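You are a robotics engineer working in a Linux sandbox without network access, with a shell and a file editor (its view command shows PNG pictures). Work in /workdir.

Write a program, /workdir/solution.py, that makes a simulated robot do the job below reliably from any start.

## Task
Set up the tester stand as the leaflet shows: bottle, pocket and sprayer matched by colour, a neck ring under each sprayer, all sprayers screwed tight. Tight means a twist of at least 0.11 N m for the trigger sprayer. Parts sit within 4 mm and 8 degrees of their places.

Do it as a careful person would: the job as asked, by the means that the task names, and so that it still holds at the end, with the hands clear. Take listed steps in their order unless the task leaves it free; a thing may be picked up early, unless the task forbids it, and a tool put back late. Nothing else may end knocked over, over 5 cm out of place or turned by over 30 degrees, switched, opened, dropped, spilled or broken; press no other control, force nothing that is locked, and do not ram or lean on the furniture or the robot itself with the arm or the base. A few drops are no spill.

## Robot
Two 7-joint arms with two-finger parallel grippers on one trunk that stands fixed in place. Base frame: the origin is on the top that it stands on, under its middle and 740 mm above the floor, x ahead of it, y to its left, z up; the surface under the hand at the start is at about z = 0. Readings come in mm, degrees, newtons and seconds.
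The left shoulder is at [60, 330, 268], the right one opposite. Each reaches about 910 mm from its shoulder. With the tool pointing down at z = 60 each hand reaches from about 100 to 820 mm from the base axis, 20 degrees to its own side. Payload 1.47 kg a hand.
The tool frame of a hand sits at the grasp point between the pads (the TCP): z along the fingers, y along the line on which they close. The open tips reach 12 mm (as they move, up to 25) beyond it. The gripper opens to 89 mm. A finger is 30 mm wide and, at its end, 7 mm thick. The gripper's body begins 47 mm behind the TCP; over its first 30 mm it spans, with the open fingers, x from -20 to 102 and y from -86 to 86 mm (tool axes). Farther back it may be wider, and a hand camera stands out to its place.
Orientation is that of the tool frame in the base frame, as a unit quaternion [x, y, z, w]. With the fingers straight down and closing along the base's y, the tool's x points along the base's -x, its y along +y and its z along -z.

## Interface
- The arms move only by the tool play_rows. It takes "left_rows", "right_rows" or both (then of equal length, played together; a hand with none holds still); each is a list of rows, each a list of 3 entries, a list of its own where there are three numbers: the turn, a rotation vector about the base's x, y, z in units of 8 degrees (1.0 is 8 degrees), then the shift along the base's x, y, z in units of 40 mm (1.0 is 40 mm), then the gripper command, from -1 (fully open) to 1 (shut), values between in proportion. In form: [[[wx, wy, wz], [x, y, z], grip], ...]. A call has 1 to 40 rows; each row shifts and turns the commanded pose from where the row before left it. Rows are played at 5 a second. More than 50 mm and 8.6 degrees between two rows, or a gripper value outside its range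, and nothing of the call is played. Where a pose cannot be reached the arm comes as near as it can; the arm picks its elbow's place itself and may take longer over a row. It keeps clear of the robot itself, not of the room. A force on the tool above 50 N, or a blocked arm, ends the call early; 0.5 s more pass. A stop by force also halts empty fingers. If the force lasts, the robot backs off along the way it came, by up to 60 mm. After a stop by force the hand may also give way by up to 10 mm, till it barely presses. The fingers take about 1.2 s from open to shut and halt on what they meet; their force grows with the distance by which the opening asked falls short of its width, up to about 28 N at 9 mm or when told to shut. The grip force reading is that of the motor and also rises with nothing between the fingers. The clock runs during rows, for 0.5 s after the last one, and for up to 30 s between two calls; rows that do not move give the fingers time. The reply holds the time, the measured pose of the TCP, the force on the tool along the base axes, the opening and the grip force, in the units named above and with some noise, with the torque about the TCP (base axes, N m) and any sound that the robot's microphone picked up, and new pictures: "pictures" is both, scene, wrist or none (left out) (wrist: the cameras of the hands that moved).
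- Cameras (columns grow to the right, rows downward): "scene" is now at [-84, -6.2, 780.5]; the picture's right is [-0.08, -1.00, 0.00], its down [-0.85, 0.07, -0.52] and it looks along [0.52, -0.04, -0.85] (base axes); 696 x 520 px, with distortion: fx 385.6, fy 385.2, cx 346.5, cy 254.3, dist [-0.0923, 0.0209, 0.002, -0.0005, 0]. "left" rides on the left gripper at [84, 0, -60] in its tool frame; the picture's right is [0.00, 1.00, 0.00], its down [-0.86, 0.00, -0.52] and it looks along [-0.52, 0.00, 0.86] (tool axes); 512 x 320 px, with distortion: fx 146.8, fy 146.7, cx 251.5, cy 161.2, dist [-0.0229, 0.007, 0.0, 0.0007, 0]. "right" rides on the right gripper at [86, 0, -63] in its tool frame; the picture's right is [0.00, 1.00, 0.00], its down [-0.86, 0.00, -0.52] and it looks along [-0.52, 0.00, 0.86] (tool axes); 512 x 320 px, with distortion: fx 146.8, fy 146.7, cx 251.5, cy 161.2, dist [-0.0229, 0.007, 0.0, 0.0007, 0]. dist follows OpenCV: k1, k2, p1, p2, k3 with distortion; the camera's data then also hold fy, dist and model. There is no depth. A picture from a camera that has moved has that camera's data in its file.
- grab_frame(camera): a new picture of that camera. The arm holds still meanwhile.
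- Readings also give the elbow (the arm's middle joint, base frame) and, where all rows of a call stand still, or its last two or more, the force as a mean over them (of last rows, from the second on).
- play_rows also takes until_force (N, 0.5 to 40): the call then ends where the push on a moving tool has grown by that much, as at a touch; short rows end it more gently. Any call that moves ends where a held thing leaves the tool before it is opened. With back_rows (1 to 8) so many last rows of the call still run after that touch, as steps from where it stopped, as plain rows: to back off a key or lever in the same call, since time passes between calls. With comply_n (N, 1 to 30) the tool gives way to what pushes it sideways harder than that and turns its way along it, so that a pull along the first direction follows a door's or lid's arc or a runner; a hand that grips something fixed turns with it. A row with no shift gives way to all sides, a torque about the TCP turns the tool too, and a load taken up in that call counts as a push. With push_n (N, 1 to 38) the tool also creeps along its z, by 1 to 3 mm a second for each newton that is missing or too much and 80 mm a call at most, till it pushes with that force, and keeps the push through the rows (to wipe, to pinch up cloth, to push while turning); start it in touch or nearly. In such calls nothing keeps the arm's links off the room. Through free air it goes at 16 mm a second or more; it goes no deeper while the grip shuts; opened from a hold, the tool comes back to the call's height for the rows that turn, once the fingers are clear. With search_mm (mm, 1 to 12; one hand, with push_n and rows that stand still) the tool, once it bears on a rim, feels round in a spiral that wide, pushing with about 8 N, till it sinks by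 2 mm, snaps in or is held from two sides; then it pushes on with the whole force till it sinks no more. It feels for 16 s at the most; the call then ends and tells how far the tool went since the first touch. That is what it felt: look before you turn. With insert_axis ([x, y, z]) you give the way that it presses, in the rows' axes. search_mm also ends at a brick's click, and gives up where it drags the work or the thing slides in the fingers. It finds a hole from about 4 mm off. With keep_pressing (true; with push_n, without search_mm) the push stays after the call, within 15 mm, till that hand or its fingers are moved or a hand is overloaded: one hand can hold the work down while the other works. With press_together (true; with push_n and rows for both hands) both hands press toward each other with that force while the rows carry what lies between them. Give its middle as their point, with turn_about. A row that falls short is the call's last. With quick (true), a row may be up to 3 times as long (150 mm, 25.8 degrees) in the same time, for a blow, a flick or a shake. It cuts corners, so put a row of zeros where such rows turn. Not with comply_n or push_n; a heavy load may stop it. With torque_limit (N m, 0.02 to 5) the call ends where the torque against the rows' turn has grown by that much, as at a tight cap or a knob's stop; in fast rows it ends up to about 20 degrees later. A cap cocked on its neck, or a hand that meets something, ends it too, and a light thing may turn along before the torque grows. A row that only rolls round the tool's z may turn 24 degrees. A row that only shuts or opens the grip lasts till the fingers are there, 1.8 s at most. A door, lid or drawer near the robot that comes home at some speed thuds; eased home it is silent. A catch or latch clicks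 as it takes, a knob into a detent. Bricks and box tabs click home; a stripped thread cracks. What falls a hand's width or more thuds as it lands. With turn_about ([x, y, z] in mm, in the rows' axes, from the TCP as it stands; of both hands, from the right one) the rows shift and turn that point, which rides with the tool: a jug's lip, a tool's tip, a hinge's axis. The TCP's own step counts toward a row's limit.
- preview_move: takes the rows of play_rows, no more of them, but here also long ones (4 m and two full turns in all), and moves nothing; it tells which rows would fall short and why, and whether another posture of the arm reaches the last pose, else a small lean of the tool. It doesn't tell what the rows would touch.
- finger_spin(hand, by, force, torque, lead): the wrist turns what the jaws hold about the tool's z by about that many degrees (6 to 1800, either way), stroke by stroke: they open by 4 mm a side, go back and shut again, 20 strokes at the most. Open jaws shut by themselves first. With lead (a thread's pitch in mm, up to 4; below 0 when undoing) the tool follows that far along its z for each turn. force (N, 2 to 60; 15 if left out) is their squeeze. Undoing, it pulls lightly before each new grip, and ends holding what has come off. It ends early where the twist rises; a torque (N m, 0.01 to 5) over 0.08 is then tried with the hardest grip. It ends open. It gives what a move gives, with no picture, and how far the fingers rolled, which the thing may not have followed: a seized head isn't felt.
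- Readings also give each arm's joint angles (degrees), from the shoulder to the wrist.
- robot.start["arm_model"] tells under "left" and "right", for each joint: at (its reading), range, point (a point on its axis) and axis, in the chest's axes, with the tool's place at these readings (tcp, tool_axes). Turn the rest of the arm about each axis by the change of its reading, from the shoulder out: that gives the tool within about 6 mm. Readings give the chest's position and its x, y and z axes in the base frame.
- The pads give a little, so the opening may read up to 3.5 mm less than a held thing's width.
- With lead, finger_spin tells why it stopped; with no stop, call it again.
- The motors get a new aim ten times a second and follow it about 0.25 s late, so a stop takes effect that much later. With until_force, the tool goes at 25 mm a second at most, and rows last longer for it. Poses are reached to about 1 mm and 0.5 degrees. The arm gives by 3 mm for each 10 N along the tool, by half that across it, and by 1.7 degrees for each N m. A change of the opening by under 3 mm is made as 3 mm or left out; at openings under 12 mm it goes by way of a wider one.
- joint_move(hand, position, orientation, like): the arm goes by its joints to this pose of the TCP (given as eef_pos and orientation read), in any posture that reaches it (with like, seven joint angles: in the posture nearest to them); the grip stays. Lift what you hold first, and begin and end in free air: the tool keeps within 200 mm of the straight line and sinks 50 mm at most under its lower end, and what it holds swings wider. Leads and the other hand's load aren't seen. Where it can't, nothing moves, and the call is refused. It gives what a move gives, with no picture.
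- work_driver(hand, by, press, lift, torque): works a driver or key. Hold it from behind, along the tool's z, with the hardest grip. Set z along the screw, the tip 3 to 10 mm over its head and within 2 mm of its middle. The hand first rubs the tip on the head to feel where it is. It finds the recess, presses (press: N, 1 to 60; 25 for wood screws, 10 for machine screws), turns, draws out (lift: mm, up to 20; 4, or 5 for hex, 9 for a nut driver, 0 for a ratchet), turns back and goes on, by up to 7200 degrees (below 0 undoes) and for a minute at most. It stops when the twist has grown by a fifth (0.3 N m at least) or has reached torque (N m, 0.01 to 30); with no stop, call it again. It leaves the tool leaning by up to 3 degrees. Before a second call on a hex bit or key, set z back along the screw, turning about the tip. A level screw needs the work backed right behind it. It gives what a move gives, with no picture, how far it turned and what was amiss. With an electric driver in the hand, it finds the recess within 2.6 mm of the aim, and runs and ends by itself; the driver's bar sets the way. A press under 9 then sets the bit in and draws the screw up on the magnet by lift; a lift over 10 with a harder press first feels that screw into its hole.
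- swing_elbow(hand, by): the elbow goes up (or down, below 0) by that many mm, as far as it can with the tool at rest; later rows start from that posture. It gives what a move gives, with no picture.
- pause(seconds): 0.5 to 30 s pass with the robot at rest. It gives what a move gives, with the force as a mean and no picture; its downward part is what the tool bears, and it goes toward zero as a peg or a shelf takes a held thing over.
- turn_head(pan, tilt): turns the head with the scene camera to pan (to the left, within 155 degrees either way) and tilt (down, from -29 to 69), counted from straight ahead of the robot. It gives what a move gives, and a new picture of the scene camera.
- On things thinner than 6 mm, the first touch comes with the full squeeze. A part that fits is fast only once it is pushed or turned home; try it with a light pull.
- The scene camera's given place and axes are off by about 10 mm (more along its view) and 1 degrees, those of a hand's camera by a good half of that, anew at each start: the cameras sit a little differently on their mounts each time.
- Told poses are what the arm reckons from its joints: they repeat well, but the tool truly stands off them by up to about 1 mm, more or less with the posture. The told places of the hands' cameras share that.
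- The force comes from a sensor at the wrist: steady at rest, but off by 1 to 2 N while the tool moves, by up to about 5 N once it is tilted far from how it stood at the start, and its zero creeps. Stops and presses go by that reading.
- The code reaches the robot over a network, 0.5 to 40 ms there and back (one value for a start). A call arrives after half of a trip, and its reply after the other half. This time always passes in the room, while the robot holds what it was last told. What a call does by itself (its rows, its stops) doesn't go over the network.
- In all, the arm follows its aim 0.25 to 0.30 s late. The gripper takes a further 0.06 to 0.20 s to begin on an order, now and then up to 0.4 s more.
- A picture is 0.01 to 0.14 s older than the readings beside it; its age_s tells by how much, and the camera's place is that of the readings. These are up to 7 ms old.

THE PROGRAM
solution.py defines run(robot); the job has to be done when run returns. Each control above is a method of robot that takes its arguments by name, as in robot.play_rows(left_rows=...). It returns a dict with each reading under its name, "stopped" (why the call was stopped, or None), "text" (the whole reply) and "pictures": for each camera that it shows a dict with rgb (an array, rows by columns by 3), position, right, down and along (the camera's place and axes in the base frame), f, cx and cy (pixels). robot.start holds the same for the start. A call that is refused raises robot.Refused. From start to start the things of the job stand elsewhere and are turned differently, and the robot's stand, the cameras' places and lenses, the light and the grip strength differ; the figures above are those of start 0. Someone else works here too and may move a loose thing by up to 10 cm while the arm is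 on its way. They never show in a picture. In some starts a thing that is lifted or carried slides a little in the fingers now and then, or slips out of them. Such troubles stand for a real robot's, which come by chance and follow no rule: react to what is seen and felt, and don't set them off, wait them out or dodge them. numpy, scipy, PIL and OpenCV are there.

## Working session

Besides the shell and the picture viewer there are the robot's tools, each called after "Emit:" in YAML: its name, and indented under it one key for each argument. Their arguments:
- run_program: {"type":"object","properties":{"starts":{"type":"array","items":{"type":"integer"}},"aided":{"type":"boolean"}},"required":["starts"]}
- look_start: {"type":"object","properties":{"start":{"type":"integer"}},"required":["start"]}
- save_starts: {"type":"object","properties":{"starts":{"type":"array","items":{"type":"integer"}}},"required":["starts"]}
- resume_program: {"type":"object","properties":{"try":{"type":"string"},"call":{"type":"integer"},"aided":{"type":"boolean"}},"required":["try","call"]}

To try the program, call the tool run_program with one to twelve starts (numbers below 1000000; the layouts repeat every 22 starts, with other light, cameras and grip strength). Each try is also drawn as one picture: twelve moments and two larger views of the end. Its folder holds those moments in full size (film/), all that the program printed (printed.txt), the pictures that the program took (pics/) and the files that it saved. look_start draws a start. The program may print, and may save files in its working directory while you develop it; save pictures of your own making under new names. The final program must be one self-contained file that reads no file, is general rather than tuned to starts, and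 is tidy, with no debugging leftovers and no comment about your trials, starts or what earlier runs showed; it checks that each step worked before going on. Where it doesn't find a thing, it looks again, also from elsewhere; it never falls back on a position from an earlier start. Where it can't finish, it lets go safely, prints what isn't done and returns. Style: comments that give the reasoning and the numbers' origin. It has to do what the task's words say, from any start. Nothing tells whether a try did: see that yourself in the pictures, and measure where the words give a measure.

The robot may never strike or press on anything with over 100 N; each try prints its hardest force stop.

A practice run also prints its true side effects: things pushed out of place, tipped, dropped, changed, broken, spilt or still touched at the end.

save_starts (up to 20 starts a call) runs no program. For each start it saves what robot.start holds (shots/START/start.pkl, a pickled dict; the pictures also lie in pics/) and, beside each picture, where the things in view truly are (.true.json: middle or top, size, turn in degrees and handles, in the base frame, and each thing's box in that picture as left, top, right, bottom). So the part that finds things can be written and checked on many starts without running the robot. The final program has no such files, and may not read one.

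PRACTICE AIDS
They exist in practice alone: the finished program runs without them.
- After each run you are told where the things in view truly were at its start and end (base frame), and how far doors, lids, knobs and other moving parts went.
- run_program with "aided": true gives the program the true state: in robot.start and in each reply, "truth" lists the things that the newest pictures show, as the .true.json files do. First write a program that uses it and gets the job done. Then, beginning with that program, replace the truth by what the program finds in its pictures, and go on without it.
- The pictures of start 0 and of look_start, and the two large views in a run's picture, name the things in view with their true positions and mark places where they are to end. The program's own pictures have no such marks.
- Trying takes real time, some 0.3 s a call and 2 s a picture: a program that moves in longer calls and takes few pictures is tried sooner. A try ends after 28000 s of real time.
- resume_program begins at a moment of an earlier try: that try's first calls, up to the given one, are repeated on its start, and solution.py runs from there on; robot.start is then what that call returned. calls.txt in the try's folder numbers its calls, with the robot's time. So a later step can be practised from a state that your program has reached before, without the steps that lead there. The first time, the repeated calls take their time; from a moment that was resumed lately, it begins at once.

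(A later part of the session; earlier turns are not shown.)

Emit:
run_program:
  starts: [132,133,135,138,139,140,141,142]
  aided: true

```text
start 132: the program ran to its end; ended at 2506 s after 952 calls; force stops 0; side effects: none; picture: runs/053_start132/film.png
truly, at the start (base frame, mm): spray bottle middle [362.0, 150.0, 80.0], turned 9.0 degrees; neck ring middle [199.0, -247.0, 9.0], turned -180.0 degrees; spray bottle middle [381.0, 350.0, 80.0], turned -119.0 degrees; neck ring middle [317.0, -308.0, 9.0], turned -59.0 degrees; spray bottle middle [448.0, 240.0, 80.0], turned -176.0 degrees; neck ring middle [277.0, -376.0, 9.0], turned -93.0 degrees; spray bottle middle [228.0, 248.0, 80.0], turned -109.0 degrees; neck ring middle [337.0, -449.0, 9.0], turned 16.0 degrees; square post middle [258.0, -16.0, 8.0], turned -104.0 degrees; tester sign middle [505.0, 360.0, 45.0], turned -123.0 degrees; trigger sprayer middle [531.0, -331.0, 18.0], turned -164.0 degrees; trigger sprayer middle [412.0, -192.0, 17.0], turned 88.0 degrees; trigger sprayer middle [422.0, -440.0, 96.0], turned -90.0 degrees; trigger sprayer middle [422.0, -320.0, 96.0], turned -90.0 degrees
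truly, at the end (base frame, mm): spray bottle middle [458.0, 8.0, 118.0], turned -89.0 degrees; neck ring middle [459.0, 9.0, 173.0], turned -146.0 degrees; spray bottle middle [458.0, -108.0, 118.0], turned 87.0 degrees; neck ring middle [341.0, -108.0, 143.0], turned 135.0 degrees; spray bottle middle [342.0, 8.0, 88.0], turned 91.0 degrees; neck ring middle [459.0, -108.0, 173.0], turned 0.0 degrees; spray bottle middle [342.0, -108.0, 88.0], turned -93.0 degrees; neck ring middle [343.0, 8.0, 143.0], turned 170.0 degrees; square post middle [258.0, -16.0, 8.0], turned 163.0 degrees; tester sign middle [505.0, 360.0, 45.0], turned -123.0 degrees; trigger sprayer middle [531.0, -331.0, 18.0], turned -164.0 degrees; trigger sprayer middle [464.0, -114.0, 165.0], turned 46.0 degrees; trigger sprayer middle [427.0, -441.0, 101.0], turned -108.0 degrees; trigger sprayer middle [334.0, -108.0, 128.0], turned -87.0 degrees

start 133: the program ran to its end; ended at 1545 s after 722 calls; force stops 0; side effects: none; picture: runs/053_start133/film.png
truly, at the start (base frame, mm): spray bottle middle [309.0, 147.0, 80.0], turned 60.0 degrees; neck ring middle [338.0, -225.0, 9.0], turned -7.0 degrees; spray bottle middle [357.0, 445.0, 80.0], turned 164.0 degrees; neck ring middle [331.0, -306.0, 9.0], turned -151.0 degrees; spray bottle middle [420.0, 136.0, 80.0], turned -134.0 degrees; neck ring middle [269.0, -378.0, 9.0], turned 62.0 degrees; spray bottle middle [329.0, 294.0, 80.0], turned -141.0 degrees; neck ring middle [299.0, -489.0, 9.0], turned 43.0 degrees; square post middle [220.0, 15.0, 8.0], turned -86.0 degrees; tester sign middle [85.0, 181.0, 45.0], turned 49.0 degrees; trigger sprayer middle [354.0, -371.0, 18.0], turned -61.0 degrees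; trigger sprayer middle [442.0, -209.0, 21.0], turned 148.0 degrees; trigger sprayer middle [410.0, -527.0, 18.0], turned 169.0 degrees; trigger sprayer middle [506.0, -315.0, 18.0], turned -58.0 degrees; leaflet middle [677.0, 350.0, 133.0], turned -92.0 degrees
truly, at the end (base frame, mm): spray bottle middle [458.0, 8.0, 118.0], turned -90.0 degrees; neck ring middle [338.0, -225.0, 9.0], turned -7.0 degrees; spray bottle middle [458.0, -108.0, 118.0], turned -88.0 degrees; neck ring middle [331.0, -306.0, 9.0], turned -151.0 degrees; spray bottle middle [341.0, -26.0, 87.0], turned -93.0 degrees; neck ring middle [269.0, -378.0, 9.0], turned 62.0 degrees; spray bottle middle [343.0, -109.0, 88.0], turned 91.0 degrees; neck ring middle [299.0, -489.0, 9.0], turned 43.0 degrees; square post middle [220.0, 15.0, 8.0], turned -86.0 degrees; tester sign middle [85.0, 181.0, 45.0], turned 49.0 degrees; trigger sprayer middle [354.0, -371.0, 18.0], turned -61.0 degrees; trigger sprayer middle [442.0, -209.0, 21.0], turned 148.0 degrees; trigger sprayer middle [410.0, -527.0, 18.0], turned 169.0 degrees; trigger sprayer middle [506.0, -315.0, 18.0], turned -58.0 degrees
Stopped: the red bottle did not come free. Not done: the red bottle in its pocket; a ring on the blue bottle; a ring on the green bottle; a ring on the red bottle; a ring on the white bottle; the white sprayer tight on its bottle; the red sprayer tight on its bottle; the green sprayer tight on its bottle; the blue sprayer tight on its bottle; the post in its socket; the sign on the post.

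start 135: the program ran to its end; ended at 2855 s after 1105 calls; force stops 0; side effects: ts sprayer white on the floor; picture: runs/053_start135/film.png
truly, at the start (base frame, mm): spray bottle middle [302.0, 161.0, 80.0], turned 113.0 degrees; neck ring middle [338.0, -193.0, 9.0], turned -120.0 degrees; spray bottle middle [415.0, 324.0, 80.0], turned 88.0 degrees; neck ring middle [247.0, -269.0, 9.0], turned 94.0 degrees; spray bottle middle [443.0, 159.0, 80.0], turned 76.0 degrees; neck ring middle [170.0, -417.0, 9.0], turned -95.0 degrees; spray bottle middle [286.0, 277.0, 80.0], turned -68.0 degrees; neck ring middle [268.0, -458.0, 9.0], turned -64.0 degrees; square post middle [229.0, -108.0, 8.0], turned -81.0 degrees; tester sign middle [196.0, 289.0, 45.0], turned 66.0 degrees; trigger sprayer middle [422.0, -380.0, 96.0], turned -90.0 degrees; trigger sprayer middle [422.0, -260.0, 96.0], turned -90.0 degrees; trigger sprayer middle [405.0, -477.0, 18.0], turned -130.0 degrees; trigger sprayer middle [422.0, -320.0, 96.0], turned -90.0 degrees; leaflet middle [677.0, 302.0, 133.0], turned -90.0 degrees
truly, at the end (base frame, mm): spray bottle middle [458.0, 8.0, 118.0], turned 87.0 degrees; neck ring middle [458.0, 8.0, 173.0], turned -131.0 degrees; spray bottle middle [458.0, -108.0, 118.0], turned -93.0 degrees; neck ring middle [458.0, -108.0, 173.0], turned 76.0 degrees; spray bottle middle [342.0, 8.0, 88.0], turned 87.0 degrees; neck ring middle [342.0, -108.0, 143.0], turned 146.0 degrees; spray bottle middle [342.0, -108.0, 88.0], turned 92.0 degrees; neck ring middle [343.0, 8.0, 143.0], turned 41.0 degrees; square post middle [229.0, -108.0, 8.0], turned -18.0 degrees; tester sign middle [196.0, 289.0, 45.0], turned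 66.0 degrees; trigger sprayer middle [450.0, 8.0, 158.0], turned -88.0 degrees; trigger sprayer middle [450.0, -107.0, 158.0], turned -93.0 degrees; trigger sprayer middle [334.0, 8.0, 128.0], turned -89.0 degrees

start 138: the program ran to its end; ended at 2371 s after 687 calls; force stops 0; side effects: none; picture: runs/053_start138/film.png
truly, at the start (base frame, mm): spray bottle middle [276.0, 282.0, 80.0], turned -28.0 degrees; neck ring middle [232.0, -106.0, 9.0], turned 157.0 degrees; spray bottle middle [265.0, 560.0, 80.0], turned -130.0 degrees; neck ring middle [269.0, -183.0, 9.0], turned 73.0 degrees; spray bottle middle [375.0, 336.0, 80.0], turned -65.0 degrees; neck ring middle [192.0, -252.0, 9.0], turned -70.0 degrees; spray bottle middle [369.0, 446.0, 80.0], turned -104.0 degrees; neck ring middle [178.0, -363.0, 9.0], turned -145.0 degrees; square post middle [167.0, 114.0, 8.0], turned -118.0 degrees; tester sign middle [183.0, 430.0, 45.0], turned 42.0 degrees; trigger sprayer middle [372.0, -230.0, 96.0], turned -90.0 degrees; trigger sprayer middle [372.0, -110.0, 96.0], turned -90.0 degrees; trigger sprayer middle [304.0, -357.0, 18.0], turned -42.0 degrees; trigger sprayer middle [372.0, -170.0, 96.0], turned -90.0 degrees; leaflet middle [537.0, 550.0, 133.0], turned -94.0 degrees
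truly, at the end (base frame, mm): spray bottle middle [276.0, 282.0, 80.0], turned -28.0 degrees; neck ring middle [232.0, -106.0, 9.0], turned 157.0 degrees; spray bottle middle [408.0, 42.0, 118.0], turned 91.0 degrees; neck ring middle [269.0, -183.0, 9.0], turned 73.0 degrees; spray bottle middle [297.0, 149.0, 104.0], turned -89.0 degrees; neck ring middle [192.0, -252.0, 9.0], turned -70.0 degrees; spray bottle middle [291.0, 41.0, 88.0], turned 90.0 degrees; neck ring middle [178.0, -363.0, 9.0], turned -145.0 degrees; square post middle [167.0, 114.0, 8.0], turned -118.0 degrees; trigger sprayer middle [372.0, -230.0, 96.0], turned -90.0 degrees; trigger sprayer middle [372.0, -110.0, 96.0], turned -90.0 degrees; trigger sprayer middle [304.0, -357.0, 18.0], turned -42.0 degrees; trigger sprayer middle [372.0, -170.0, 96.0], turned -90.0 degrees

start 139: the program ran to its end; ended at 2592 s after 1108 calls; force stops 0; side effects: none; picture: runs/053_start139/film.png
truly, at the start (base frame, mm): spray bottle middle [273.0, 175.0, 80.0], turned 95.0 degrees; neck ring middle [347.0, -247.0, 9.0], turned -93.0 degrees; spray bottle middle [509.0, 337.0, 80.0], turned 62.0 degrees; neck ring middle [207.0, -244.0, 9.0], turned -62.0 degrees; spray bottle middle [519.0, 103.0, 80.0], turned 139.0 degrees; neck ring middle [335.0, -392.0, 9.0], turned 170.0 degrees; spray bottle middle [402.0, 183.0, 80.0], turned 41.0 degrees; neck ring middle [153.0, -459.0, 9.0], turned 49.0 degrees; square post middle [212.0, -72.0, 8.0], turned -82.0 degrees; tester sign middle [409.0, 396.0, 45.0], turned -122.0 degrees; trigger sprayer middle [422.0, -380.0, 96.0], turned -90.0 degrees; trigger sprayer middle [452.0, -179.0, 20.0], turned -90.0 degrees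; trigger sprayer middle [422.0, -440.0, 96.0], turned -90.0 degrees; trigger sprayer middle [422.0, -320.0, 96.0], turned -90.0 degrees
truly, at the end (base frame, mm): spray bottle middle [458.0, 8.0, 118.0], turned 87.0 degrees; neck ring middle [458.0, 9.0, 173.0], turned 137.0 degrees; spray bottle middle [458.0, -108.0, 118.0], turned 91.0 degrees; neck ring middle [458.0, -108.0, 173.0], turned -53.0 degrees; spray bottle middle [342.0, 7.0, 88.0], turned 87.0 degrees; neck ring middle [343.0, -109.0, 143.0], turned -42.0 degrees; spray bottle middle [342.0, -108.0, 88.0], turned -90.0 degrees; neck ring middle [342.0, 7.0, 143.0], turned 152.0 degrees; square post middle [212.0, -72.0, 8.0], turned 138.0 degrees; tester sign middle [409.0, 396.0, 45.0], turned -122.0 degrees; trigger sprayer middle [450.0, 8.0, 158.0], turned -87.0 degrees; trigger sprayer middle [337.0, -153.0, 38.0], turned -44.0 degrees; trigger sprayer middle [334.0, 8.0, 128.0], turned -93.0 degrees; trigger sprayer middle [334.0, -109.0, 128.0], turned -84.0 degrees
Stopped: no hand can get at the green sprayer. Not done: the green sprayer tight on its bottle; the post in its socket; the sign on the post.

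start 140: the program ran to its end; ended at 2601 s after 1016 calls; force stops 0; side effects: ts sprayer red on the floor; picture: runs/053_start140/film.png
truly, at the start (base frame, mm): spray bottle middle [346.0, 128.0, 80.0], turned 9.0 degrees; neck ring middle [330.0, -236.0, 9.0], turned 9.0 degrees; spray bottle middle [399.0, 348.0, 80.0], turned -175.0 degrees; neck ring middle [248.0, -284.0, 9.0], turned 148.0 degrees; spray bottle middle [433.0, 155.0, 80.0], turned -124.0 degrees; neck ring middle [263.0, -399.0, 9.0], turned -71.0 degrees; spray bottle middle [326.0, 214.0, 80.0], turned -104.0 degrees; neck ring middle [327.0, -505.0, 9.0], turned -175.0 degrees; square post middle [237.0, -69.0, 8.0], turned -99.0 degrees; tester sign middle [231.0, 356.0, 45.0], turned -139.0 degrees; trigger sprayer middle [422.0, -380.0, 96.0], turned -90.0 degrees; trigger sprayer middle [423.0, -184.0, 18.0], turned -52.0 degrees; trigger sprayer middle [422.0, -440.0, 96.0], turned -90.0 degrees; trigger sprayer middle [422.0, -320.0, 96.0], turned -90.0 degrees; leaflet middle [643.0, 277.0, 133.0], turned -88.0 degrees
truly, at the end (base frame, mm): spray bottle middle [458.0, 9.0, 118.0], turned -90.0 degrees; neck ring middle [457.0, 8.0, 173.0], turned 29.0 degrees; spray bottle middle [458.0, -108.0, 118.0], turned -93.0 degrees; neck ring middle [343.0, -108.0, 143.0], turned 41.0 degrees; spray bottle middle [343.0, 9.0, 88.0], turned -89.0 degrees; neck ring middle [458.0, -109.0, 173.0], turned 11.0 degrees; spray bottle middle [342.0, -108.0, 88.0], turned -93.0 degrees; neck ring middle [343.0, 8.0, 143.0], turned -38.0 degrees; square post middle [233.0, -73.0, 8.0], turned -177.0 degrees; tester sign middle [231.0, 356.0, 45.0],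 turned -139.0 degrees; trigger sprayer middle [422.0, -380.0, 96.0], turned -90.0 degrees; trigger sprayer middle [450.0, -108.0, 158.0], turned -85.0 degrees; trigger sprayer middle [334.0, -108.0, 128.0], turned -87.0 degrees

start 141: the program ran to its end; ended at 2919 s after 1332 calls; force stops 0; side effects: none; picture: runs/053_start141/film.png
truly, at the start (base frame, mm): spray bottle middle [182.0, 412.0, 80.0], turned 139.0 degrees; neck ring middle [340.0, 106.0, 9.0], turned 67.0 degrees; spray bottle middle [375.0, 664.0, 80.0], turned 123.0 degrees; neck ring middle [235.0, 68.0, 9.0], turned -79.0 degrees; spray bottle middle [371.0, 462.0, 80.0], turned 63.0 degrees; neck ring middle [267.0, -82.0, 9.0], turned 157.0 degrees; spray bottle middle [268.0, 472.0, 80.0], turned -97.0 degrees; neck ring middle [214.0, -163.0, 9.0], turned -52.0 degrees; square post middle [268.0, 269.0, 8.0], turned -93.0 degrees; tester sign middle [152.0, 573.0, 45.0], turned -3.0 degrees; trigger sprayer middle [507.0, -72.0, 18.0], turned -103.0 degrees; trigger sprayer middle [422.0, 40.0, 96.0], turned -90.0 degrees; trigger sprayer middle [388.0, -209.0, 18.0], turned -15.0 degrees; trigger sprayer middle [422.0, -20.0, 96.0], turned -90.0 degrees
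truly, at the end (base frame, mm): spray bottle middle [458.0, 307.0, 118.0], turned 87.0 degrees; neck ring middle [459.0, 307.0, 173.0], turned -175.0 degrees; spray bottle middle [458.0, 192.0, 118.0], turned -93.0 degrees; neck ring middle [458.0, 192.0, 173.0], turned -42.0 degrees; spray bottle middle [342.0, 308.0, 88.0], turned -93.0 degrees; neck ring middle [343.0, 193.0, 143.0], turned -121.0 degrees; spray bottle middle [342.0, 192.0, 88.0], turned -93.0 degrees; neck ring middle [342.0, 309.0, 143.0], turned -168.0 degrees; square post middle [400.0, 250.0, 133.0], turned 0.0 degrees; tester sign middle [400.0, 250.0, 283.0], turned -90.0 degrees; trigger sprayer middle [450.0, 308.0, 158.0], turned -92.0 degrees; trigger sprayer middle [450.0, 192.0, 158.0], turned -88.0 degrees; trigger sprayer middle [334.0, 308.0, 128.0], turned -90.0 degrees; trigger sprayer middle [334.0, 192.0, 128.0], turned -90.0 degrees

start 142: the program ran to its end; ended at 2296 s after 1144 calls; force stops 0; side effects: none; picture: runs/053_start142/film.png
truly, at the start (base frame, mm): spray bottle middle [316.0, 246.0, 80.0], turned -102.0 degrees; neck ring middle [148.0, -102.0, 9.0], turned 155.0 degrees; spray bottle middle [345.0, 468.0, 80.0], turned -145.0 degrees; neck ring middle [132.0, -172.0, 9.0], turned 86.0 degrees; spray bottle middle [419.0, 267.0, 80.0], turned 43.0 degrees; neck ring middle [289.0, -201.0, 9.0], turned -170.0 degrees; spray bottle middle [449.0, 360.0, 80.0], turned 178.0 degrees; neck ring middle [217.0, -312.0, 9.0], turned -66.0 degrees; square post middle [185.0, 93.0, 8.0], turned -96.0 degrees; tester sign middle [50.0, 187.0, 45.0], turned 28.0 degrees; trigger sprayer middle [372.0, -280.0, 96.0], turned -90.0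 degrees; trigger sprayer middle [557.0, 84.0, 18.0], turned 86.0 degrees; trigger sprayer middle [372.0, -340.0, 96.0], turned -90.0 degrees; trigger sprayer middle [372.0, -220.0, 96.0], turned -90.0 degrees; leaflet middle [619.0, 450.0, 133.0], turned -90.0 degrees
truly, at the end (base frame, mm): 
Stopped: no hand can get at the sign. Not done: the sign on the post.
```

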